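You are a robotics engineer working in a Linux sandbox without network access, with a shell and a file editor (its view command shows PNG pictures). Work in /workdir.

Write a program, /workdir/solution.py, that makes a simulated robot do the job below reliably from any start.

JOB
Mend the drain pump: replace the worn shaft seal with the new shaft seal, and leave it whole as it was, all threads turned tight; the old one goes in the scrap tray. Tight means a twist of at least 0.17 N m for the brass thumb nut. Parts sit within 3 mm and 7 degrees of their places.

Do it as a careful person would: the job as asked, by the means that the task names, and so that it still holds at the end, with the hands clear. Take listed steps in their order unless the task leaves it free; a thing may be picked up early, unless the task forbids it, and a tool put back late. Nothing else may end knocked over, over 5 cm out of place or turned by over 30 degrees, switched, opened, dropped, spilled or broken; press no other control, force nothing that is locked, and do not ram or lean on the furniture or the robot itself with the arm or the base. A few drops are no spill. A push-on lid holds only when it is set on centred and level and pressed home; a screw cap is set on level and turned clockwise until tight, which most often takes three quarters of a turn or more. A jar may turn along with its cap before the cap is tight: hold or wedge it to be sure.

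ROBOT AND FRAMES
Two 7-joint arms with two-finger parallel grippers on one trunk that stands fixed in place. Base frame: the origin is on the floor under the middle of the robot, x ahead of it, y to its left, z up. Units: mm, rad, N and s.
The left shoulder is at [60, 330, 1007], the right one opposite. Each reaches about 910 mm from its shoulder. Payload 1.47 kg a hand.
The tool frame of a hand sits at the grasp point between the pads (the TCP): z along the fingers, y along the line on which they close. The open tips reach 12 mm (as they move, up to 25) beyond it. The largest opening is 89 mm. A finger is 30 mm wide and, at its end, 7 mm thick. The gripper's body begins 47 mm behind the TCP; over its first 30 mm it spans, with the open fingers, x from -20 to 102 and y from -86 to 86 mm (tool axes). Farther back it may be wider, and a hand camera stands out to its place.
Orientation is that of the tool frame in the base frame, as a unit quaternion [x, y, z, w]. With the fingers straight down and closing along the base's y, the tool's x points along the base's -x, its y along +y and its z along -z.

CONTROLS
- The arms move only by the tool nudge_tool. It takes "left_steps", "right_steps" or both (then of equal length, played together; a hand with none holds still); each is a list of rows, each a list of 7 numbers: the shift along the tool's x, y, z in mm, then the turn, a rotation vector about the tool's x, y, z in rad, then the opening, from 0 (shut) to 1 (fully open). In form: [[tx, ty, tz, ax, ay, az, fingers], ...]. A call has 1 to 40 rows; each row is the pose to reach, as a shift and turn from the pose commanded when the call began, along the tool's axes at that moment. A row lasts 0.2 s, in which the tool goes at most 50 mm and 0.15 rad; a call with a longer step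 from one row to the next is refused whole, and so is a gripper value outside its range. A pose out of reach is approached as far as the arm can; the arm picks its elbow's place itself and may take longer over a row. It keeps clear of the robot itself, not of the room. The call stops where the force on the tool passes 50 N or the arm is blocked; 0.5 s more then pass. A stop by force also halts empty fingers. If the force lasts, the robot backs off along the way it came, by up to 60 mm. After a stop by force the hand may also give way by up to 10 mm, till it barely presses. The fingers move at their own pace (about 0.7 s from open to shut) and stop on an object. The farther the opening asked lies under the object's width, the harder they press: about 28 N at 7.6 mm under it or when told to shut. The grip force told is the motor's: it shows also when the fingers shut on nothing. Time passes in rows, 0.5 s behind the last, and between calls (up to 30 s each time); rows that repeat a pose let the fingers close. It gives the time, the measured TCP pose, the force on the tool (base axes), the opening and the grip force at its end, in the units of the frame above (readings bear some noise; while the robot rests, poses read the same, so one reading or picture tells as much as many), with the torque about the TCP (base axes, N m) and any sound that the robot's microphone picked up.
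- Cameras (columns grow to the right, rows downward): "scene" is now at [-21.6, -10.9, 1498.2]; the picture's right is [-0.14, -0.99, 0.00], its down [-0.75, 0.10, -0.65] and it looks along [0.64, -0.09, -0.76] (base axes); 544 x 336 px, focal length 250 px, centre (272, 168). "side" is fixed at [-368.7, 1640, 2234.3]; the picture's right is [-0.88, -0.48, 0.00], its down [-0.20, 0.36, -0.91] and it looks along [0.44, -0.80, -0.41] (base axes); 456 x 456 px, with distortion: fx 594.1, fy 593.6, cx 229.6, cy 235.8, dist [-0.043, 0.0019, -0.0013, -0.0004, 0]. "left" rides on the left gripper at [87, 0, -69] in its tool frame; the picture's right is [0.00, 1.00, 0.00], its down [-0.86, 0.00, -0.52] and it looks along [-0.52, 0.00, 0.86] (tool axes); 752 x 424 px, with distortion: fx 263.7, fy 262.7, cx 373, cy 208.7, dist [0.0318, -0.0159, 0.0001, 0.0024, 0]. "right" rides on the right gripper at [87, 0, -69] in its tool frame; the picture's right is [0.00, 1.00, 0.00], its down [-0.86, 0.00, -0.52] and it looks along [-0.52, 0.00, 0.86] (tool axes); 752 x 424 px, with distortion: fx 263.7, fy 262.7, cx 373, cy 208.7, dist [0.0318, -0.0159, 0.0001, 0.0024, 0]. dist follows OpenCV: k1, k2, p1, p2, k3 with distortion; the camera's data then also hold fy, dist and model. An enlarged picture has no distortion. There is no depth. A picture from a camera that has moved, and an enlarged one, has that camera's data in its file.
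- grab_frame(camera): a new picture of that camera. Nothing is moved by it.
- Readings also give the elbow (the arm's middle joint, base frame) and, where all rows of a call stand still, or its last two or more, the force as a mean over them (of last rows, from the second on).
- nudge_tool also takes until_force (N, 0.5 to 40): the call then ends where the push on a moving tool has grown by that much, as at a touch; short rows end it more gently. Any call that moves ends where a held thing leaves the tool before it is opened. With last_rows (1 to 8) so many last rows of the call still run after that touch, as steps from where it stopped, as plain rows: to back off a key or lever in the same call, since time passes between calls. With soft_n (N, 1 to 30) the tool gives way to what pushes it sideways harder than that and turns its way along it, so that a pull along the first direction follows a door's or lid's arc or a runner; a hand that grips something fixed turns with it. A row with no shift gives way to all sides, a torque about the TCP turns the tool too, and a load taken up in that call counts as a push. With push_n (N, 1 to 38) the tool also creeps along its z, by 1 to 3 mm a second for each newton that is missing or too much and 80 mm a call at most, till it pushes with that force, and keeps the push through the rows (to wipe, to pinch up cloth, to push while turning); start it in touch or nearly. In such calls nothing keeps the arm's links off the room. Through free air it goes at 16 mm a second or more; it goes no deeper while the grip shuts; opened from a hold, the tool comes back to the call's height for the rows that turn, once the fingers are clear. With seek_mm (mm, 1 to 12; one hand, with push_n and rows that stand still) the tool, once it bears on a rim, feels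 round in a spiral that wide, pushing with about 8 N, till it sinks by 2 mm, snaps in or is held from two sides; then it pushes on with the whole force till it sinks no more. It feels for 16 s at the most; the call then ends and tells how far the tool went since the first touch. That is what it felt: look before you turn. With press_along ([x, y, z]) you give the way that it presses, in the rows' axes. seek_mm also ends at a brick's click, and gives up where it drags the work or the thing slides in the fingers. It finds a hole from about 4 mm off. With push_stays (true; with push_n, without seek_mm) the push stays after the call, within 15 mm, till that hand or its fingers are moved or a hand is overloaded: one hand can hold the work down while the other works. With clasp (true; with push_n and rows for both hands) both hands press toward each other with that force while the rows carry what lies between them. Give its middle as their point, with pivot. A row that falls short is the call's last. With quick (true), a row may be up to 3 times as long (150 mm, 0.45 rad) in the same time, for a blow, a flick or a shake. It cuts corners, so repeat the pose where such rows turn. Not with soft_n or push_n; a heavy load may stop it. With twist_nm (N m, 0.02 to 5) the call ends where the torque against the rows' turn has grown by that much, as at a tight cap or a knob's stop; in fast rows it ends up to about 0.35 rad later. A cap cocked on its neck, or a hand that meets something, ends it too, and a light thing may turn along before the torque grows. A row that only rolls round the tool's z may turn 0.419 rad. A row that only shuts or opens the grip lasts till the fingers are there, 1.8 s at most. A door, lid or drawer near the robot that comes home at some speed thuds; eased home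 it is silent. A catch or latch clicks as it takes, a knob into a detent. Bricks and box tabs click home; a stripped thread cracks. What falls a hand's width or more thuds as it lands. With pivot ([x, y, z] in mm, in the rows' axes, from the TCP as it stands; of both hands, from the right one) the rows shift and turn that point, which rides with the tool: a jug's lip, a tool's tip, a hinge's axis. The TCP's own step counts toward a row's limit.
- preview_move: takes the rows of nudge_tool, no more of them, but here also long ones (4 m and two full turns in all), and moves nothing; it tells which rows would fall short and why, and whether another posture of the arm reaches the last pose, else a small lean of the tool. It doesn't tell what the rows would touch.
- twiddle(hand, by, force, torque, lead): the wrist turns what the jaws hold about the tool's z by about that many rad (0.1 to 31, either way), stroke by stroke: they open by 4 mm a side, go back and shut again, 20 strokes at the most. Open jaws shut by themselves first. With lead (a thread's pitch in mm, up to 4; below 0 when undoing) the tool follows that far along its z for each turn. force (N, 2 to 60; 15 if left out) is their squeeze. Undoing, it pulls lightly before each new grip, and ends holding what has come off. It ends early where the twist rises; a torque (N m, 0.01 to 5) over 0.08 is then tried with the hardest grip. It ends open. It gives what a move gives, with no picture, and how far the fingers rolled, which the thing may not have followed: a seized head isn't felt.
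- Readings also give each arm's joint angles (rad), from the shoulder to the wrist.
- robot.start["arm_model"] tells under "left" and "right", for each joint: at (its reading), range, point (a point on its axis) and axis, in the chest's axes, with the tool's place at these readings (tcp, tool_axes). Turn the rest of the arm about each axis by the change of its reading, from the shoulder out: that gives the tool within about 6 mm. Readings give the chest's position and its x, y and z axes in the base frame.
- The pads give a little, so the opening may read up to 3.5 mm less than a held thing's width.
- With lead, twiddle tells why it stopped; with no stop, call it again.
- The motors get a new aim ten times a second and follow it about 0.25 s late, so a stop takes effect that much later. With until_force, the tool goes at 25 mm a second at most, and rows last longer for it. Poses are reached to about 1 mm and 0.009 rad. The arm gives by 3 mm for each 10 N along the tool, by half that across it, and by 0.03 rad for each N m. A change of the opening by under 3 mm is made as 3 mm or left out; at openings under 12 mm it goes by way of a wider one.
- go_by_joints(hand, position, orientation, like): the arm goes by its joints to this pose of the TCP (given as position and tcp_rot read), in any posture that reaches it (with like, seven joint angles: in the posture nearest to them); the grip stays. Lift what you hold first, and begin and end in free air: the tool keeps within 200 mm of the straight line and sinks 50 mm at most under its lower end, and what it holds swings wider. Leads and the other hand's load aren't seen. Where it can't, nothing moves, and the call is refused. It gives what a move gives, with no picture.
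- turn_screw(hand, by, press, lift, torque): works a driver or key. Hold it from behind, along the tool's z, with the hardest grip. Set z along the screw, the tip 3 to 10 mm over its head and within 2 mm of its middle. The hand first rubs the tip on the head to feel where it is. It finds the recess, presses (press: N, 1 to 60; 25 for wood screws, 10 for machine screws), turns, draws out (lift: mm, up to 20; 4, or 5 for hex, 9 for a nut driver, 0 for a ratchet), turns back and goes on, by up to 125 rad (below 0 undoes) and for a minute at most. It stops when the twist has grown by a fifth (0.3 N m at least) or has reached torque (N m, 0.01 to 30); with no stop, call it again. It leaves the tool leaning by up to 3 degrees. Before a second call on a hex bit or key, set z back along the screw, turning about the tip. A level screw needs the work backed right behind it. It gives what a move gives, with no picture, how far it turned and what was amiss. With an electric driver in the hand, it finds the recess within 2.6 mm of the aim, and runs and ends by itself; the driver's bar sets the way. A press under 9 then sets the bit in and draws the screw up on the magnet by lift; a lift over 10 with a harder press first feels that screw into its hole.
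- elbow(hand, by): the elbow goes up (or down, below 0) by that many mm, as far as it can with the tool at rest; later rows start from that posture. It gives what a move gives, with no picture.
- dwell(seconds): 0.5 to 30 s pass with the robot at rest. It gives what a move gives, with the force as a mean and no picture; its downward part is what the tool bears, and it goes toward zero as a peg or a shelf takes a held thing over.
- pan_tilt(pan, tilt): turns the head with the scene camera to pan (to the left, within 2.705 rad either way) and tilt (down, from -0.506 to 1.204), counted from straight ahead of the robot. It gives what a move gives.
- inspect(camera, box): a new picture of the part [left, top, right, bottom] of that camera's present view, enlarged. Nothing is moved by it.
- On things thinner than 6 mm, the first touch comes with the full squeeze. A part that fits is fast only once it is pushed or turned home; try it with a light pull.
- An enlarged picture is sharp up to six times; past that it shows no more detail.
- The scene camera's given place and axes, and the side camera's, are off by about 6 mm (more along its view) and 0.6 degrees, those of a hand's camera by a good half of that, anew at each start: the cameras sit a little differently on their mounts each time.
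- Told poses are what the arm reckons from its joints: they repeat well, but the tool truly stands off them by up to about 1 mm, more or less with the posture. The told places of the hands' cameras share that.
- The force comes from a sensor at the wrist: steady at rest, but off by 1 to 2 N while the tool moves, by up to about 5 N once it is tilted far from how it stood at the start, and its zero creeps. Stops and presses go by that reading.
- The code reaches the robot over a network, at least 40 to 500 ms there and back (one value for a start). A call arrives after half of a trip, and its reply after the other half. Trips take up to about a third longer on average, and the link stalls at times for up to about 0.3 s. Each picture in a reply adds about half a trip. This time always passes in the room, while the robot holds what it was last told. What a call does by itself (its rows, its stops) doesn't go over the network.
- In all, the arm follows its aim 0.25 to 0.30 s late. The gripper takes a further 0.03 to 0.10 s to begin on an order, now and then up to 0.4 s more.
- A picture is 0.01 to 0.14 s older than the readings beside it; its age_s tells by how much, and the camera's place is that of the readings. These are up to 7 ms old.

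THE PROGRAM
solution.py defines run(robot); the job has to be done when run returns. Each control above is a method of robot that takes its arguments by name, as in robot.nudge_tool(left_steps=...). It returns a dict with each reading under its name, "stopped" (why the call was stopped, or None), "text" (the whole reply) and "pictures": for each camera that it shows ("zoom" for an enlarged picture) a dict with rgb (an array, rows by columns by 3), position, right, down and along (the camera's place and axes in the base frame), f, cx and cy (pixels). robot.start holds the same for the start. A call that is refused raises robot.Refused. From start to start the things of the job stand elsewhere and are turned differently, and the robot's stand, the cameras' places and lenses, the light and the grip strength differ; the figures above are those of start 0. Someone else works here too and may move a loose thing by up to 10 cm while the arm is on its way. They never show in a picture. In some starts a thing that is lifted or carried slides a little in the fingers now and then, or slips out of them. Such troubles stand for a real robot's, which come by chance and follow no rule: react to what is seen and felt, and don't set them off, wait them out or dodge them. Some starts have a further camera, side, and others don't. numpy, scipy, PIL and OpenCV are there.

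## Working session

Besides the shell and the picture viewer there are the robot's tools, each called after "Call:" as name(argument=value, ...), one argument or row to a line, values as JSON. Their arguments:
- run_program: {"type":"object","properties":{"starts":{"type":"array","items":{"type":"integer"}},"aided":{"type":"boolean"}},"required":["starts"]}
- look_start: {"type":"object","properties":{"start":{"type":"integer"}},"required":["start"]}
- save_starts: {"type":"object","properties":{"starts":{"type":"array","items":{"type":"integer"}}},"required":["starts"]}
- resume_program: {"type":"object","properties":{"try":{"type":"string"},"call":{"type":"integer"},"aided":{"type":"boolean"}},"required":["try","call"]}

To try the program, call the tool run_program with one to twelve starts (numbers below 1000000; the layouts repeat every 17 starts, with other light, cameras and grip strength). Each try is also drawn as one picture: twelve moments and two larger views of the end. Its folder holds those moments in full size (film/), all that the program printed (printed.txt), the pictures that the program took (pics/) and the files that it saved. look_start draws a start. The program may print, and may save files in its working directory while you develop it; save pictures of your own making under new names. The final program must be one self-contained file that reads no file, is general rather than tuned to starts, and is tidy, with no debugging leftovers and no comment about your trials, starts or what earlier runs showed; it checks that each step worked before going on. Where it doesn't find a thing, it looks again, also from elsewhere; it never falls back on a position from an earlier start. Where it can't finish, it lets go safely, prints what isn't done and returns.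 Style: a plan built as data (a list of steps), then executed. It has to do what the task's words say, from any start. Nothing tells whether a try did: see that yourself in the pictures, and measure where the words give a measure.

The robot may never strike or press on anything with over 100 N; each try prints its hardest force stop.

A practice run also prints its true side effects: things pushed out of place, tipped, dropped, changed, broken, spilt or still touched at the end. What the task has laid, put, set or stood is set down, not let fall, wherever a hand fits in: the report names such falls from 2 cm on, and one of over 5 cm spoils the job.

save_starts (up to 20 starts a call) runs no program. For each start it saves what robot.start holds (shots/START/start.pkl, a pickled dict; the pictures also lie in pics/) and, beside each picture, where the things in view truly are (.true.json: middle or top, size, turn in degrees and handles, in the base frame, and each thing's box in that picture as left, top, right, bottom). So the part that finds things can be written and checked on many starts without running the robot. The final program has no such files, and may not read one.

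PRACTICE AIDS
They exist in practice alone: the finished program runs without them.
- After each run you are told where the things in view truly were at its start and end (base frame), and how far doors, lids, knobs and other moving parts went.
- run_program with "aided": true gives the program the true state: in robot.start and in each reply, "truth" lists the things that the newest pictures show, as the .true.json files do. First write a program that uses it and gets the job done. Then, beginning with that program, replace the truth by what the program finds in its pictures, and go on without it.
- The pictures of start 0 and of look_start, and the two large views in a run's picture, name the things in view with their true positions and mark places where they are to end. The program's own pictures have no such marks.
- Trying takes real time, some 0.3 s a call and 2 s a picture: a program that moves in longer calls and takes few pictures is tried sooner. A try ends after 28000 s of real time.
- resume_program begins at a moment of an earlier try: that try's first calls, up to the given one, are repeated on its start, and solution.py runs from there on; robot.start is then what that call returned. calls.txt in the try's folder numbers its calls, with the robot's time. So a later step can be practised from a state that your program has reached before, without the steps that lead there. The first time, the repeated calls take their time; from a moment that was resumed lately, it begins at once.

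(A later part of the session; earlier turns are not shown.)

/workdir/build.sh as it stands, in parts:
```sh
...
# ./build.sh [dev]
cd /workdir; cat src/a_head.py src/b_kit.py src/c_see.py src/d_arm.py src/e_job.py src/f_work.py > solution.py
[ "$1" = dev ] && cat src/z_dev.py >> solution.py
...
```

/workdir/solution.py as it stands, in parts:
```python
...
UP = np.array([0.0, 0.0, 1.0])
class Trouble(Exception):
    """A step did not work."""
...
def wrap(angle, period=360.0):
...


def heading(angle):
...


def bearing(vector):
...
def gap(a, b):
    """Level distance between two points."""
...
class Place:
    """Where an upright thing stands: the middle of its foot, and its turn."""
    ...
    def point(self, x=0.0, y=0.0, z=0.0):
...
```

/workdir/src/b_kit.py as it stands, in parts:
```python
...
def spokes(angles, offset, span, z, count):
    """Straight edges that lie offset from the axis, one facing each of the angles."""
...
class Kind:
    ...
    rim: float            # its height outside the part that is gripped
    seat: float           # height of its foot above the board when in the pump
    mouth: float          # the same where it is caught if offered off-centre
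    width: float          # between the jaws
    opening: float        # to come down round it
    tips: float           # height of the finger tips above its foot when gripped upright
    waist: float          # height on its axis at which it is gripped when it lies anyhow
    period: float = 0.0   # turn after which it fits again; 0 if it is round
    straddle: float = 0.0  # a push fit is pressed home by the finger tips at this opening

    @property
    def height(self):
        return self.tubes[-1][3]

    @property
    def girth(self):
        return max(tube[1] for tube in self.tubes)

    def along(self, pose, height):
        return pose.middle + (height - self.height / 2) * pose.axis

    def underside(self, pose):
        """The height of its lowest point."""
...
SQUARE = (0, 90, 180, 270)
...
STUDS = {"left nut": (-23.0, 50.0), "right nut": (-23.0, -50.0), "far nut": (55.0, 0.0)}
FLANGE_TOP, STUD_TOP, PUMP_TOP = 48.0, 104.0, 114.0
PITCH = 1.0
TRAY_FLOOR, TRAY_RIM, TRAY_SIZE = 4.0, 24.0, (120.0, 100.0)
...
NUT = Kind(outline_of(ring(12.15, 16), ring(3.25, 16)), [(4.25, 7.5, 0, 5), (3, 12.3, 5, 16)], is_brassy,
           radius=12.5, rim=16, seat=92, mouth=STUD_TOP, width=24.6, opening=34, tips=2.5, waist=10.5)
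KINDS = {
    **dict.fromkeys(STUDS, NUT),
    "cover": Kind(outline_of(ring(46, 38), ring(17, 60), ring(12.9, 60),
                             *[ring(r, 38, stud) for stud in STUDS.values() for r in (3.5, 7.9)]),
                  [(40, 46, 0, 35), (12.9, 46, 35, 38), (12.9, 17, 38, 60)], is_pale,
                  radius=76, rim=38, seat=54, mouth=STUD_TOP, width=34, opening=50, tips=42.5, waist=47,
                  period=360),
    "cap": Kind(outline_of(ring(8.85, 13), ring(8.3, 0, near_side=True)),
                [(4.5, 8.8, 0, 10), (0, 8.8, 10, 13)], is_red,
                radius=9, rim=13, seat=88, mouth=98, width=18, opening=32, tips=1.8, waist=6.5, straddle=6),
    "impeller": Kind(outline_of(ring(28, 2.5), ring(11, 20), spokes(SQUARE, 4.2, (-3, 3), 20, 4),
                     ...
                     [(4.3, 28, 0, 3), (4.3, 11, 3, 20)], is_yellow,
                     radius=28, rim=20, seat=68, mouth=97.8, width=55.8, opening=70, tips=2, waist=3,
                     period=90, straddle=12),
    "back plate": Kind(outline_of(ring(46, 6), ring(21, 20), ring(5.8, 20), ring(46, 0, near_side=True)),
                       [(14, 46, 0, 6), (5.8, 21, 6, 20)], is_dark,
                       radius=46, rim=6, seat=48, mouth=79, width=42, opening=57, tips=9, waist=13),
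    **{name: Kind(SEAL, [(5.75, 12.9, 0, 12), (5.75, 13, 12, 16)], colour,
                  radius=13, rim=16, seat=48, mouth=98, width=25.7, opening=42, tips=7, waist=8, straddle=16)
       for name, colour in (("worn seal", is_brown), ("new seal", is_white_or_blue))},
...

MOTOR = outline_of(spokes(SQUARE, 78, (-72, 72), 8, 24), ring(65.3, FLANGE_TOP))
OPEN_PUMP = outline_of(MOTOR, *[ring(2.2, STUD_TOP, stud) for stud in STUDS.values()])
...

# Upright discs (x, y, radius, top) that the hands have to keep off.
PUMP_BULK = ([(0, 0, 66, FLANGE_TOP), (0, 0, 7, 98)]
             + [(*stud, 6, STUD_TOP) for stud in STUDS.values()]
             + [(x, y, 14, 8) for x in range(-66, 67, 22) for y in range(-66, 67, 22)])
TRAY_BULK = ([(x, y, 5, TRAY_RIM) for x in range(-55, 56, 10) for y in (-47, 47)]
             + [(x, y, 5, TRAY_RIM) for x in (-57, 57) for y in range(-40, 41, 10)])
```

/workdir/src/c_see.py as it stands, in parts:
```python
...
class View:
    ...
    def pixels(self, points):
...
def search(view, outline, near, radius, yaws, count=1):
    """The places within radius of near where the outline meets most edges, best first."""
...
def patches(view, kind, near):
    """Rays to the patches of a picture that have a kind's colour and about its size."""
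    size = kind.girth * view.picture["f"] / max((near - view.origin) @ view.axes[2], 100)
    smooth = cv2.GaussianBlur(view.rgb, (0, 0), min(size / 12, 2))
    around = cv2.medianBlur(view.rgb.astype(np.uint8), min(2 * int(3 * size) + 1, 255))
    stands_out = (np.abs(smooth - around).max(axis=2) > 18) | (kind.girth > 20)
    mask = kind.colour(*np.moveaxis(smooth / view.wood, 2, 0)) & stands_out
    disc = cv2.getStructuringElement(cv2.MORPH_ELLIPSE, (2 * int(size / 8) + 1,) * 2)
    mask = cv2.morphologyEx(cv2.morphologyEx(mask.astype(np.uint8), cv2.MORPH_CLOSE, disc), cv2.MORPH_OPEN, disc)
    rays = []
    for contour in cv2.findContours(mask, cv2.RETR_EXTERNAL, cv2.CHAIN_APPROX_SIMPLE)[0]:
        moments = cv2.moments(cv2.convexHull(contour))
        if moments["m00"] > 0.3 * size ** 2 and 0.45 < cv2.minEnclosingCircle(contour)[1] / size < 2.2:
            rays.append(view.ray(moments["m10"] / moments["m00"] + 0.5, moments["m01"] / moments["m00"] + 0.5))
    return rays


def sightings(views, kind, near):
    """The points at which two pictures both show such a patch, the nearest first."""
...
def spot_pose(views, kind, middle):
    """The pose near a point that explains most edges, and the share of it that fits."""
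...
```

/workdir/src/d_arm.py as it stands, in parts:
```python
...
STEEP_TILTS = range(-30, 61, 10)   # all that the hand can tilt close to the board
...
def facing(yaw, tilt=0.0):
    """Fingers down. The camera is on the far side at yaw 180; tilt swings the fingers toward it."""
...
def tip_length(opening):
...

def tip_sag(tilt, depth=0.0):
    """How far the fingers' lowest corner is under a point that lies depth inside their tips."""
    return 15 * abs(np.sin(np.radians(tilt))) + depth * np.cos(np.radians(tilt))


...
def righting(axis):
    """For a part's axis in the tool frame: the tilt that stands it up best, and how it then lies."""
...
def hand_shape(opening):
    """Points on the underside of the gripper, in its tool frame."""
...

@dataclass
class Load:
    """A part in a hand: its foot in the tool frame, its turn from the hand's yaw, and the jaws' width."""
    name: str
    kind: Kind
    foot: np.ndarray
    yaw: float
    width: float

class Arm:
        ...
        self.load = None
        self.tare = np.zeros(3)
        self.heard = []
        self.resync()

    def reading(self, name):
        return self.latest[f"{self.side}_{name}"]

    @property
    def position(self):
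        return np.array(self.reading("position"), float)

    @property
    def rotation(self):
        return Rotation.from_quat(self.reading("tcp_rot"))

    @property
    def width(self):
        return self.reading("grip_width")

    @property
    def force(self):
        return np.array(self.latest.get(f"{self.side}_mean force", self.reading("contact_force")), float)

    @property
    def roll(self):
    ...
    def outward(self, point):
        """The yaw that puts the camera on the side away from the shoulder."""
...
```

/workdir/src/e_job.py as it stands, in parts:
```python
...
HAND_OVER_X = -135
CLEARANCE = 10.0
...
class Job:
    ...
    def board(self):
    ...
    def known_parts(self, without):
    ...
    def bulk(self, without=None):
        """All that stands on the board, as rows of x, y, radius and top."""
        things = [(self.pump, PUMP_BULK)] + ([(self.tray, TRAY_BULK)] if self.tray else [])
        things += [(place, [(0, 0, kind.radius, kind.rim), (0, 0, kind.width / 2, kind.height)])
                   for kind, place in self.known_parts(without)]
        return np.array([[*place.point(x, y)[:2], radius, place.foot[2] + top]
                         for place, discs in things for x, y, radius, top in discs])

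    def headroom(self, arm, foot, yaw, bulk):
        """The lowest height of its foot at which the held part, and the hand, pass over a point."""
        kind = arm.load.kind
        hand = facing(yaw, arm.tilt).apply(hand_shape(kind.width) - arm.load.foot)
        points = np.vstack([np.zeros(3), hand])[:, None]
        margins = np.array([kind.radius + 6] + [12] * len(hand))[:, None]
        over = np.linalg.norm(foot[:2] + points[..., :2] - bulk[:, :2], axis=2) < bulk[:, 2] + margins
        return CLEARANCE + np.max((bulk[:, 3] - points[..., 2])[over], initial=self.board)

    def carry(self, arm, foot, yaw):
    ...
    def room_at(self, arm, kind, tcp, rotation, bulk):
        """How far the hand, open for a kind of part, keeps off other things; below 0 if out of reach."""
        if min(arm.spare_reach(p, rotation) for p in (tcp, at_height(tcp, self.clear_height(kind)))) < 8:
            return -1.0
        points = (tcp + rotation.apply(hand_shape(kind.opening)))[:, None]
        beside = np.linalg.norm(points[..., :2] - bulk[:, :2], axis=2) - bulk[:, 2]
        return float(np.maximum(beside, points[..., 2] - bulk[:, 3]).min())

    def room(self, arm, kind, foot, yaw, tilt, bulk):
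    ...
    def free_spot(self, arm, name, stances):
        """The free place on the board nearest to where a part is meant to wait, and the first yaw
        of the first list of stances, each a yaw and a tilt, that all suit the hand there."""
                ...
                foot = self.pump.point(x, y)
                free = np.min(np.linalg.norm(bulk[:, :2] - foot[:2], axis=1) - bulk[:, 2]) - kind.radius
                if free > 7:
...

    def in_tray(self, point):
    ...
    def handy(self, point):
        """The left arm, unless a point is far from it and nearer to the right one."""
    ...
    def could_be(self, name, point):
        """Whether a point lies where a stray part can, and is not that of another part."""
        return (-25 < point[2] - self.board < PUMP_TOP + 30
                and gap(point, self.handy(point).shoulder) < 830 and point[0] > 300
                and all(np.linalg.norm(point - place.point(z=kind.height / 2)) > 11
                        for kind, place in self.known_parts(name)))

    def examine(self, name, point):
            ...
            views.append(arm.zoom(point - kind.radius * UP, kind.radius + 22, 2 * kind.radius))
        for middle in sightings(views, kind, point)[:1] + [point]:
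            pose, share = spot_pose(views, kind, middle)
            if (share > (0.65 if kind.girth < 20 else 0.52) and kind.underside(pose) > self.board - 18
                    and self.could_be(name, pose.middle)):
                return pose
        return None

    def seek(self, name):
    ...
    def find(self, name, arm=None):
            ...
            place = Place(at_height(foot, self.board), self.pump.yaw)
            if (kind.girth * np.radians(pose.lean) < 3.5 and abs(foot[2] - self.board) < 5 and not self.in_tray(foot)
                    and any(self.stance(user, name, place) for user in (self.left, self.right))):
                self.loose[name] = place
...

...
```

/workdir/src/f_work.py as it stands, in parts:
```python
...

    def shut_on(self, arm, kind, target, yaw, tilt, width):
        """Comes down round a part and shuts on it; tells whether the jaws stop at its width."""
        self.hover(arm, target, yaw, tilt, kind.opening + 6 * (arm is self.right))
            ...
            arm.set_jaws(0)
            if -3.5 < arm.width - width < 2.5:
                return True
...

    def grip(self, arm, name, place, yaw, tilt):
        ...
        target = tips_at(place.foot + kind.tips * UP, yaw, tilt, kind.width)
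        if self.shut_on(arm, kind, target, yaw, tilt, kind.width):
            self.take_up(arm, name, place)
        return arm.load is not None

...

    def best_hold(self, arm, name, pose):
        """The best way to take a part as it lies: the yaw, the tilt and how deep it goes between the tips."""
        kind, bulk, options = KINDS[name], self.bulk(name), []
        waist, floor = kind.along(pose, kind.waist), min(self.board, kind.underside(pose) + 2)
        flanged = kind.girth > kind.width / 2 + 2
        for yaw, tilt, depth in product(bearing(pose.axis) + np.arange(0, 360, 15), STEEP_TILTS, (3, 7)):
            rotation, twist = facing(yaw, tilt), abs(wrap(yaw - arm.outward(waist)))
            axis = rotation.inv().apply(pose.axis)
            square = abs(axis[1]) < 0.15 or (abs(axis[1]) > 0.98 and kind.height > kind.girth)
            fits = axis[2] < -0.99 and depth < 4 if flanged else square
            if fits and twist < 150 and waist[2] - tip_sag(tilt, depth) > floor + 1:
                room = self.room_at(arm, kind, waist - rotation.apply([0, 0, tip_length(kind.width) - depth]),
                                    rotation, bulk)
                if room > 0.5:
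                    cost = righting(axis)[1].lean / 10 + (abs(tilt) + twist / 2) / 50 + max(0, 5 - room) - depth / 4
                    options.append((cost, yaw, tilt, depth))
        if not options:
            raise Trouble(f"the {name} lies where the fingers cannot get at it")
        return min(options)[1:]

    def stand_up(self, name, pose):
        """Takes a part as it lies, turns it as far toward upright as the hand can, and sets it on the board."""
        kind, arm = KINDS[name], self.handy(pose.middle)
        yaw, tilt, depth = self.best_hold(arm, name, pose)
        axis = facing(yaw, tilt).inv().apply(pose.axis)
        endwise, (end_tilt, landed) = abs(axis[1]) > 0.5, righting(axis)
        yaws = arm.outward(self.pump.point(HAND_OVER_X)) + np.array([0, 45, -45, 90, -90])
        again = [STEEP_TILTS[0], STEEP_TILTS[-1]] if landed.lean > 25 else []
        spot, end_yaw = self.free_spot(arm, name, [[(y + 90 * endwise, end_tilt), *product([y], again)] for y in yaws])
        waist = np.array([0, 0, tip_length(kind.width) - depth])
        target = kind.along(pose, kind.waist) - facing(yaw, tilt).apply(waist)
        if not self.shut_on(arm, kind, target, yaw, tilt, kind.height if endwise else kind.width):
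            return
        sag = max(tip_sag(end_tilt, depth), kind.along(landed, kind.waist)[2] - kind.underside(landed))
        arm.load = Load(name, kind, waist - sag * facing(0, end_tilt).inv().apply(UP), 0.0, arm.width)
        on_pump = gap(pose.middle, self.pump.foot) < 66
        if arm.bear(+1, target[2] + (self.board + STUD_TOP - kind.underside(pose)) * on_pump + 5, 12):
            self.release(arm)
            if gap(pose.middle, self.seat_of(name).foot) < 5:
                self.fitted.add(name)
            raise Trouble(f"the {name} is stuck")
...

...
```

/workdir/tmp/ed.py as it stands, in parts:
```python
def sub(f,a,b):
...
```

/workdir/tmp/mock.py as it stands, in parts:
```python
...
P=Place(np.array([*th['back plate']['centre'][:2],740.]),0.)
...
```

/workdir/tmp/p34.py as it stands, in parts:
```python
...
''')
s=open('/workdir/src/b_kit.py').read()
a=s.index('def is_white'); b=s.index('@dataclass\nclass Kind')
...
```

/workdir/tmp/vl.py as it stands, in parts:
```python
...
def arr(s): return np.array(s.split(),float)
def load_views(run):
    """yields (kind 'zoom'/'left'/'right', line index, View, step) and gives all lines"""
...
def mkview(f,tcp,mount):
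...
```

View /workdir/tmp/sm.png

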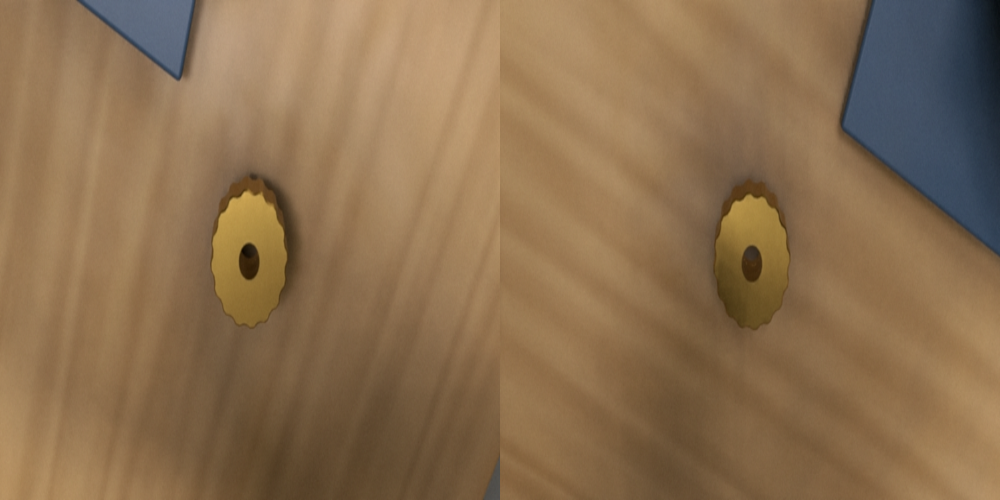

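```bash
cd /workdir/tmp && cat > p39.py <<'EOF'
from ed import sub
sub('b_kit.py','''@dataclass
class Kind:
    outline: np.ndarray   # its edges when upright
    tubes: list           # its shape, as a stack of (bore radius, radius, from, to)
    colour: object
    radius: float
    rim: float            # its height outside the part that is gripped
''','''def block(radius, top, middle=(0, 0), half=(0, 0)):
    """Room that a thing takes up to a height: all within radius of a rectangle, or of a point."""
    return (*middle, *half, radius, top)


@dataclass
class Kind:
    outline: np.ndarray   # its edges when upright
    tubes: list           # its round shape, as a stack of (bore radius, radius, from, to)
    colour: object
    radius: float         # of all of it
''')
sub('b_kit.py','''    straddle: float = 0.0  # a push fit is pressed home by the finger tips at this opening
''','''    straddle: float = 0.0  # a push fit is pressed home by the finger tips at this opening
    extras: tuple = ()    # blocks that stand out from its round shape
''')
sub('b_kit.py','''    def along(self, pose, height):
''','''    @property
    def small(self):
        return self.girth < 20

    @property
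    def blocks(self):
        return [block(radius, top) for _, radius, _, top in self.tubes] + list(self.extras)

    def along(self, pose, height):
''')
sub('b_kit.py','radius=12.5, rim=16, ','radius=12.5, ')
sub('b_kit.py','''radius=76, rim=38, seat=54, mouth=STUD_TOP, width=34, opening=50, tips=42.5, waist=47,
                  period=360),''','''radius=78, seat=54, mouth=STUD_TOP, width=34, opening=50, tips=42.5, waist=47, period=360,
                  extras=(block(4, 34, (-50, -28), (20, 9)), *[block(9, 38, stud) for stud in STUDS.values()])),''')
sub('b_kit.py','radius=9, rim=13, ','radius=9, ')
sub('b_kit.py','radius=28, rim=20, ','radius=28, ')
sub('b_kit.py','period=90, straddle=12),','period=90, straddle=12, extras=(block(28, 15),)),')
sub('b_kit.py','radius=46, rim=6, ','radius=46, ')
sub('b_kit.py','radius=13, rim=16, ','radius=13, ')
s=open('/workdir/src/b_kit.py').read()
s=s[:s.index('# Upright discs (x, y')]+'''PUMP_BLOCKS = [block(1, BASE_TOP, half=(78, 78)), block(66, FLANGE_TOP), block(7, 98),
               *[block(6, STUD_TOP, stud) for stud in STUDS.values()]]
TRAY_BLOCKS = [*[block(4, TRAY_RIM, (0, y), (58, 0)) for y in (-48, 48)],
               *[block(4, TRAY_RIM, (x, 0), (0, 48)) for x in (-58, 58)]]


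def distances(points, bulk):
    """The level distance from each point to each of the placed blocks."""
    x, y, yaw, half_x, half_y, radius, _ = bulk.T
    own = (points[:, :1] - x + 1j * (points[:, 1:2] - y)) * np.exp(-1j * np.radians(yaw))
    return np.hypot(np.maximum(abs(own.real) - half_x, 0), np.maximum(abs(own.imag) - half_y, 0)) - radius
'''
s=s.replace('FLANGE_TOP, STUD_TOP, PUMP_TOP = 48.0, 104.0, 114.0','BASE_TOP, FLANGE_TOP, STUD_TOP, PUMP_TOP = 8.0, 48.0, 104.0, 114.0').replace('spokes(SQUARE, 78, (-72, 72), 8, 24)','spokes(SQUARE, 78, (-72, 72), BASE_TOP, 24)')
open('/workdir/src/b_kit.py','w').write(s)
sub('c_see.py','| (kind.girth > 20)','| (not kind.small)')
sub('e_job.py','''        """All that stands on the board, as rows of x, y, radius and top."""
        things = [(self.pump, PUMP_BULK)] + ([(self.tray, TRAY_BULK)] if self.tray else [])
        things += [(place, [(0, 0, kind.radius, kind.rim), (0, 0, kind.width / 2, kind.height)])
                   for kind, place in self.known_parts(without)]
        return np.array([[*place.point(x, y)[:2], radius, place.foot[2] + top]
                         for place, discs in things for x, y, radius, top in discs])
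''','''        """The blocks of all that stands on the board, as rows of x, y, yaw, half sizes, radius and top."""
        things = [(self.pump, PUMP_BLOCKS)] + ([(self.tray, TRAY_BLOCKS)] if self.tray else [])
        things += [(place, kind.blocks) for kind, place in self.known_parts(without)]
        return np.array([[*place.point(x, y)[:2], place.yaw, *size, place.foot[2] + top]
                         for place, blocks in things for x, y, *size, top in blocks])
''')
sub('e_job.py','''        points = np.vstack([np.zeros(3), hand])[:, None]
        margins = np.array([kind.radius + 6] + [12] * len(hand))[:, None]
        over = np.linalg.norm(foot[:2] + points[..., :2] - bulk[:, :2], axis=2) < bulk[:, 2] + margins
        return CLEARANCE + np.max((bulk[:, 3] - points[..., 2])[over], initial=self.board)
''','''        points = np.vstack([np.zeros(3), hand])
        over = distances(foot + points, bulk) < np.array([kind.radius + 6] + [12] * len(hand))[:, None]
        return CLEARANCE + np.max((bulk[:, -1] - points[:, 2:])[over], initial=self.board)
''')
sub('e_job.py','''        points = (tcp + rotation.apply(hand_shape(kind.opening)))[:, None]
        beside = np.linalg.norm(points[..., :2] - bulk[:, :2], axis=2) - bulk[:, 2]
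        return float(np.maximum(beside, points[..., 2] - bulk[:, 3]).min())
''','''        points = tcp + rotation.apply(hand_shape(kind.opening))
        return float(np.maximum(distances(points, bulk), points[:, 2:] - bulk[:, -1]).min())
''')
sub('e_job.py','''np.min(np.linalg.norm(bulk[:, :2] - foot[:2], axis=1) - bulk[:, 2]) - kind.radius''','''distances(foot[None], bulk).min() - kind.radius''')
sub('e_job.py','''        """Whether a point lies where a stray part can, and is not that of another part."""
        return (-25 < point[2] - self.board < PUMP_TOP + 30
                and gap(point, self.handy(point).shoulder) < 830 and point[0] > 300
                and all(np.linalg.norm(point - place.point(z=kind.height / 2)) > 11
                        for kind, place in self.known_parts(name)))
''','''        """Whether the middle of a stray part can be at a point."""
        low, high = -15, 15 + KINDS[name].girth
        if gap(point, self.pump.foot) < 70:
            low, high = NUT.seat if "cover" in self.fitted else FLANGE_TOP, PUMP_TOP + 30
        return (low < point[2] - self.board < high and 300 < gap(point, self.handy(point).shoulder) < 830
                and all(np.linalg.norm(point - place.point(z=kind.height / 2)) > 11
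                        for kind, place in self.known_parts(name)))
''')
sub('e_job.py','''        for middle in sightings(views, kind, point)[:1] + [point]:
            pose, share = spot_pose(views, kind, middle)
            if (share > (0.65 if kind.girth < 20 else 0.52) and kind.underside(pose) > self.board - 18
                    and self.could_be(name, pose.middle)):
                return pose
        return None
''','''        fits = [spot_pose(views, kind, middle) for middle in [point, *sightings(views, kind, point)[:1]]]
        pose, share = max(fits, key=lambda f: f[1] * self.could_be(name, f[0].middle))
        sound = self.could_be(name, pose.middle) and kind.underside(pose) > self.board - 15
        return pose if sound and share > (0.6 if kind.small else 0.5) else None
''')
sub('e_job.py','''            if (kind.girth * np.radians(pose.lean) < 3.5 and abs(foot[2] - self.board) < 5 and not self.in_tray(foot)
''','''            if (pose.lean < (28 if kind.small else 6) and abs(foot[2] - self.board) < 5 and not self.in_tray(foot)
''')
sub('f_work.py','''    def shut_on(self, arm, kind, target, yaw, tilt, width):
        """Comes down round a part and shuts on it; tells whether the jaws stop at its width."""''','''    def shut_on(self, arm, kind, target, yaw, tilt, widths):
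        """Comes down round a part and shuts on it; tells whether the jaws stop in a range of widths."""''')
sub('f_work.py','''            if -3.5 < arm.width - width < 2.5:''','''            if min(widths) - 3.5 < arm.width < max(widths) + 2.5:''')
sub('f_work.py','''target, yaw, tilt, kind.width):
            self.take_up''','''target, yaw, tilt, [kind.width]):
            self.take_up''')
s=open('/workdir/src/f_work.py').read()
a=s.index('    def best_hold('); b=s.index('        on_pump = gap(')
s=s[:a]+'''    def best_hold(self, arm, name, pose):
        """The best way to take a part as it lies: the yaw, the tilt, and its waist in the tool frame."""
        kind, bulk, options = KINDS[name], self.bulk(name), []
        waist, floor = kind.along(pose, kind.waist), min(self.board, kind.underside(pose) + 2)
        flanged = kind.girth > kind.width / 2 + 2
        for yaw, tilt in product(bearing(pose.axis) + np.arange(0, 360, 15), STEEP_TILTS):
            rotation, twist = facing(yaw, tilt), abs(wrap(yaw - arm.outward(waist)))
            axis = rotation.inv().apply(pose.axis)
            askew = min(abs(axis[1]), np.hypot(axis[0], axis[2]))
            if twist > 150 or (abs(axis[1]) > 0.15 and not kind.small) or (flanged and axis[2] > -0.99):
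                continue
            cost = righting(axis)[1].lean / 10 + 6 * askew + (abs(tilt) + twist / 2) / 50
            for aside, depth in product((-8, 0, 8), (3,) if flanged else (3, 7)):
                held = np.array([aside, 0, tip_length(kind.width) - depth])
                if waist[2] - tip_sag(tilt, depth, aside) > floor + 1:
                    room = self.room_at(arm, kind, waist - rotation.apply(held), rotation, bulk)
                    if room > 0.3:
                        options.append((cost + 1.5 * max(0, 6 - room) + (abs(aside) - depth) / 4, yaw, tilt, held))
        if not options:
            raise Trouble(f"the {name} lies where the fingers cannot get at it")
        return min(options, key=lambda option: option[0])[1:]

    def stand_up(self, name, pose):
        """Takes a part as it lies, turns it as far toward upright as the hand can, and sets it on the board."""
        kind, arm = KINDS[name], self.handy(pose.middle)
        yaw, tilt, held = self.best_hold(arm, name, pose)
        end_tilt, landed = righting(facing(yaw, tilt).inv().apply(pose.axis))
        again, across = [], 0.0
        if landed.lean > 25:
            again, across = [STEEP_TILTS[0], STEEP_TILTS[-1]], wrap(bearing(landed.axis), 180)
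        yaws = arm.outward(self.pump.point(HAND_OVER_X)) + np.array([0, 45, -45])
        spot, end_yaw = self.free_spot(arm, name, [[(y - across, end_tilt), *product([y], again)] for y in yaws])
        target = kind.along(pose, kind.waist) - facing(yaw, tilt).apply(held)
        widths = [kind.height, np.hypot(kind.width, kind.height)] if kind.small else [kind.width]
        if not self.shut_on(arm, kind, target, yaw, tilt, widths):
            return
        sag = max(tip_sag(end_tilt, tip_length(kind.width) - held[2], held[0]),
                  kind.along(landed, kind.waist)[2] - kind.underside(landed))
        arm.load = Load(name, kind, held - sag * facing(0, end_tilt).inv().apply(UP), 0.0, arm.width)
'''+s[b:]
open('/workdir/src/f_work.py','w').write(s)
sub('d_arm.py','''def tip_sag(tilt, depth=0.0):
    """How far the fingers' lowest corner is under a point that lies depth inside their tips."""
    return 15 * abs(np.sin(np.radians(tilt))) + depth * np.cos(np.radians(tilt))
''','''def tip_sag(tilt, depth=0.0, aside=0.0):
    """How far the fingers' lowest corner is under a point depth inside their tips and aside from their middle."""
    cosine, sine, _ = heading(tilt)
    return 15 * abs(sine) + depth * cosine + aside * sine
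''')
EOF
python3 p39.py; cd ..; ./build.sh dev; grep -n "\.rim\|_BULK" solution.py; cd tmp; for i in 0 1 2 7 9; do python3 mock.py $i 2>&1 | tail -4; done
cat > sp.py <<'EOF'
exec(open('/workdir/tmp/vl.py').read())
L,V=load_views('022_start3')
z=[v for v in V if v[0]=='inspect'][:3]; out=[]
l=[x for x in L if '< calibrate' in x][0]; print(l)
m=arr(re.search(r'= \(\[(.*?)\]',l)[1]); P=re.findall(r'Place\(\[(.*?)\],(.*?)\)',l)[1]; P=Place(arr(P[0]),float(P[1]))
for v in z:
    w=mkview(v[2],v[3],m); im=w.rgb.astype(np.uint8)[...,::-1].copy()
    for zz in (74,88):
        pts=np.array([P.point(x,y,zz) for x,y in((-74,-41),(-74,-15),(-26,-15),(-26,-41))]); u,vv=w.pixels(pts)
        cv2.polylines(im,[np.int32(np.c_[u,vv])],True,(0,255,0) if zz==74 else (0,0,255),1)
    out.append(cv2.resize(im,(560,int(560*im.shape[0]/im.shape[1])))[:560])
h=min(o.shape[0] for o in out); cv2.imwrite('sm.png',np.hstack([o[:h] for o in out]))
EOF
python3 sp.py
```

```text
1664 solution.py
The pump is mended.
0 sim 1451 s nudges 784 calls 889 cpu 2 off: {} worn-tray [-0.  0.  4.]
The pump is mended.
1 sim 1441 s nudges 794 calls 897 cpu 2 off: {} worn-tray [-0. -0.  4.]
The pump is mended.
2 sim 1539 s nudges 866 calls 971 cpu 2 off: {} worn-tray [ 0. -0.  4.]
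The pump is mended.
7 sim 1441 s nudges 795 calls 898 cpu 2 off: {} worn-tray [ 0. -0.  4.]
The pump is mended.
9 sim 1484 s nudges 820 calls 923 cpu 2 off: {} worn-tray [ 0. -0.  4.]
   24.2 < calibrate Place([615.49 182.99 743.2 ],-0.20) = ([ 4.08 -0.64  0.65 -0.18 -0.08 -0.03],Place([615.02 179.52 743.2 ],-0.17),0.53)
```

View /workdir/tmp/sm.png

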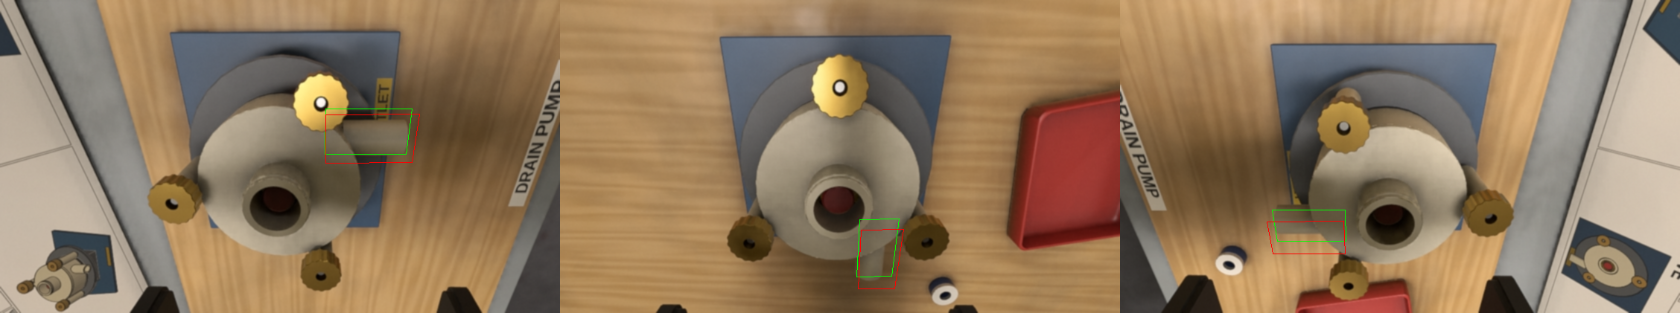

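```bash
cd /workdir && wc -l src/*.py && cat build.sh && cat src/a_head.py src/b_kit.py
```

```text
   74 src/a_head.py
  147 src/b_kit.py
  282 src/c_see.py
  267 src/d_arm.py
  313 src/e_job.py
  526 src/f_work.py
   55 src/z_dev.py
 1664 total
#!/bin/bash
# ./build.sh [dev]
cd /workdir; cat src/a_head.py src/b_kit.py src/c_see.py src/d_arm.py src/e_job.py src/f_work.py > solution.py
[ "$1" = dev ] && cat src/z_dev.py >> solution.py
python3 -m py_compile solution.py; wc -l solution.py
"""Mend the drain pump: strip it, swap the shaft seal, and build it up again.

The left hand does all the work on the pump. The right hand holds the loose
pump down while push fits are pulled off, and carries the seals where the left
cannot reach. Lengths are in mm, forces in N and angles in degrees.
"""
from dataclasses import dataclass
from itertools import groupby, product

import cv2
import numpy as np
from scipy.optimize import least_squares
from scipy.spatial.transform import Rotation

UP = np.array([0.0, 0.0, 1.0])


class Trouble(Exception):
    """A step did not work."""


class Missing(Trouble):
    """A part is nowhere to be seen."""


def spun(angle):
    return Rotation.from_euler("z", angle, degrees=True)


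def wrap(angle, period=360.0):
    return (angle + period / 2) % period - period / 2


def heading(angle):
    return np.array([np.cos(np.radians(angle)), np.sin(np.radians(angle)), 0.0])


def bearing(vector):
    return float(np.degrees(np.arctan2(vector[1], vector[0])))


def unit(vectors):
    return vectors / np.maximum(np.linalg.norm(vectors, axis=-1, keepdims=True), 1e-9)


def gap(a, b):
    """Level distance between two points."""
    return float(np.hypot(a[0] - b[0], a[1] - b[1]))


def at_height(point, z):
    return np.array([point[0], point[1], z], float)


@dataclass
class Place:
    """Where an upright thing stands: the middle of its foot, and its turn."""
    foot: np.ndarray
    yaw: float = 0.0

    def point(self, x=0.0, y=0.0, z=0.0):
        return self.foot + spun(self.yaw).apply([x, y, z])


@dataclass
class Pose:
    """How a round thing lies: its middle, and the direction from its foot to its top."""
    middle: np.ndarray
    axis: np.ndarray

    @property
    def lean(self):
        return float(np.degrees(np.arccos(np.clip(self.axis[2], -1, 1))))


# ---------------------------------------------------------------- the kit
# An outline is an array of edge points: x, y, z from the thing's foot, the
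# outward normal, and 1 where the edge shows only on the side facing the camera.

def ring(radius, z, middle=(0, 0), near_side=False):
    count = int(np.clip(3 * radius, 16, 72))
    return np.array([[*(heading(a) * radius + [*middle, z]), *heading(a), near_side]
                     for a in np.linspace(0, 360, count, endpoint=False)])


def spokes(angles, offset, span, z, count):
    """Straight edges that lie offset from the axis, one facing each of the angles."""
    return np.array([[*(heading(a) * offset + heading(a + 90) * t + z * UP), *heading(a), False]
                     for a in angles for t in np.linspace(*span, count)])


def outline_of(*edges):
    return np.vstack(edges)


# Colour tests; each channel is given as a share of the same channel of the board's wood.

def is_yellow(r, g, b):
    return g > 0.75 * r + 0.3 * b


def is_brassy(r, g, b):
    return is_yellow(r, g, b) | ((b < 0.82 * r) & (g > 0.8 * r)) | (g > 1.12)


def is_red(r, g, b):
    return g < 0.72 * r


def is_brown(r, g, b):
    return (g > 0.6 * r) & (g < 0.91 * r) & (b < r)


def is_pale(r, g, b):
    return (b > 1.2 * r) & (b < 1.65 * r) & (g > 1.1)


def is_white_or_blue(r, g, b):
    return (b > 1.2 * r) & ((b > 1.35) | (b > 2.9 * r))


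def is_dark(r, g, b):
    return (r < 0.5) & (b > 1.2 * r) & (b < 2 * r)


def block(radius, top, middle=(0, 0), half=(0, 0)):
    """Room that a thing takes up to a height: all within radius of a rectangle, or of a point."""
    return (*middle, *half, radius, top)


@dataclass
class Kind:
    outline: np.ndarray   # its edges when upright
    tubes: list           # its round shape, as a stack of (bore radius, radius, from, to)
    colour: object
    radius: float         # of all of it
    seat: float           # height of its foot above the board when in the pump
    mouth: float          # the same where it is caught if offered off-centre
    width: float          # between the jaws
    opening: float        # to come down round it
    tips: float           # height of the finger tips above its foot when gripped upright
    waist: float          # height on its axis at which it is gripped when it lies anyhow
    period: float = 0.0   # turn after which it fits again; 0 if it is round
    straddle: float = 0.0  # a push fit is pressed home by the finger tips at this opening
    extras: tuple = ()    # blocks that stand out from its round shape

    @property
    def height(self):
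        return self.tubes[-1][3]

    @property
    def girth(self):
        return max(tube[1] for tube in self.tubes)

    @property
    def small(self):
        return self.girth < 20

    @property
    def blocks(self):
        return [block(radius, top) for _, radius, _, top in self.tubes] + list(self.extras)

    def along(self, pose, height):
        return pose.middle + (height - self.height / 2) * pose.axis

    def underside(self, pose):
        """The height of its lowest point."""
        sine = np.linalg.norm(pose.axis[:2])
        return min(self.along(pose, z)[2] - radius * sine for _, radius, *ends in self.tubes for z in ends)


SQUARE = (0, 90, 180, 270)
VANES = range(0, 360, 45)
STUDS = {"left nut": (-23.0, 50.0), "right nut": (-23.0, -50.0), "far nut": (55.0, 0.0)}
BASE_TOP, FLANGE_TOP, STUD_TOP, PUMP_TOP = 8.0, 48.0, 104.0, 114.0
PITCH = 1.0
TRAY_FLOOR, TRAY_RIM, TRAY_SIZE = 4.0, 24.0, (120.0, 100.0)
BOARD = (-215.0, 125.0, -330.0, 330.0)   # its x and y limits round the pump

SEAL = outline_of(ring(13, 16), ring(5.75, 16), ring(12.3, 0, near_side=True))
NUT = Kind(outline_of(ring(12.15, 16), ring(3.25, 16)), [(4.25, 7.5, 0, 5), (3, 12.3, 5, 16)], is_brassy,
           radius=12.5, seat=92, mouth=STUD_TOP, width=24.6, opening=34, tips=2.5, waist=10.5)
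KINDS = {
    **dict.fromkeys(STUDS, NUT),
    "cover": Kind(outline_of(ring(46, 38), ring(17, 60), ring(12.9, 60),
                             *[ring(r, 38, stud) for stud in STUDS.values() for r in (3.5, 7.9)]),
                  [(40, 46, 0, 35), (12.9, 46, 35, 38), (12.9, 17, 38, 60)], is_pale,
                  radius=78, seat=54, mouth=STUD_TOP, width=34, opening=50, tips=42.5, waist=47, period=360,
                  extras=(block(4, 34, (-50, -28), (20, 9)), *[block(9, 38, stud) for stud in STUDS.values()])),
    "cap": Kind(outline_of(ring(8.85, 13), ring(8.3, 0, near_side=True)),
                [(4.5, 8.8, 0, 10), (0, 8.8, 10, 13)], is_red,
                radius=9, seat=88, mouth=98, width=18, opening=32, tips=1.8, waist=6.5, straddle=6),
    "impeller": Kind(outline_of(ring(28, 2.5), ring(11, 20), spokes(SQUARE, 4.2, (-3, 3), 20, 4),
                                spokes(VANES, 1.2, (15, 26), 14, 4), spokes(VANES, 1.2, (-15, -26), 14, 4)),
                     [(4.3, 28, 0, 3), (4.3, 11, 3, 20)], is_yellow,
                     radius=28, seat=68, mouth=97.8, width=55.8, opening=70, tips=2, waist=3,
                     period=90, straddle=12, extras=(block(28, 15),)),
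    "back plate": Kind(outline_of(ring(46, 6), ring(21, 20), ring(5.8, 20), ring(46, 0, near_side=True)),
                       [(14, 46, 0, 6), (5.8, 21, 6, 20)], is_dark,
                       radius=46, seat=48, mouth=79, width=42, opening=57, tips=9, waist=13),
    **{name: Kind(SEAL, [(5.75, 12.9, 0, 12), (5.75, 13, 12, 16)], colour,
                  radius=13, seat=48, mouth=98, width=25.7, opening=42, tips=7, waist=8, straddle=16)
       for name, colour in (("worn seal", is_brown), ("new seal", is_white_or_blue))},
}

MOTOR = outline_of(spokes(SQUARE, 78, (-72, 72), BASE_TOP, 24), ring(65.3, FLANGE_TOP))
OPEN_PUMP = outline_of(MOTOR, *[ring(2.2, STUD_TOP, stud) for stud in STUDS.values()])
PUMP_DRUM = outline_of(ring(46, 92), ring(17, PUMP_TOP), ring(12.9, PUMP_TOP))
WHOLE_PUMP = outline_of(MOTOR, PUMP_DRUM, *[ring(r, 108, stud) for stud in STUDS.values() for r in (3.25, 12.15)])

PUMP_BLOCKS = [block(1, BASE_TOP, half=(78, 78)), block(66, FLANGE_TOP), block(7, 98),
               *[block(6, STUD_TOP, stud) for stud in STUDS.values()]]
TRAY_BLOCKS = [*[block(4, TRAY_RIM, (0, y), (58, 0)) for y in (-48, 48)],
               *[block(4, TRAY_RIM, (x, 0), (0, 48)) for x in (-58, 58)]]


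def distances(points, bulk):
    """The level distance from each point to each of the placed blocks."""
    x, y, yaw, half_x, half_y, radius, _ = bulk.T
    own = (points[:, :1] - x + 1j * (points[:, 1:2] - y)) * np.exp(-1j * np.radians(yaw))
    return np.hypot(np.maximum(abs(own.real) - half_x, 0), np.maximum(abs(own.imag) - half_y, 0)) - radius
```

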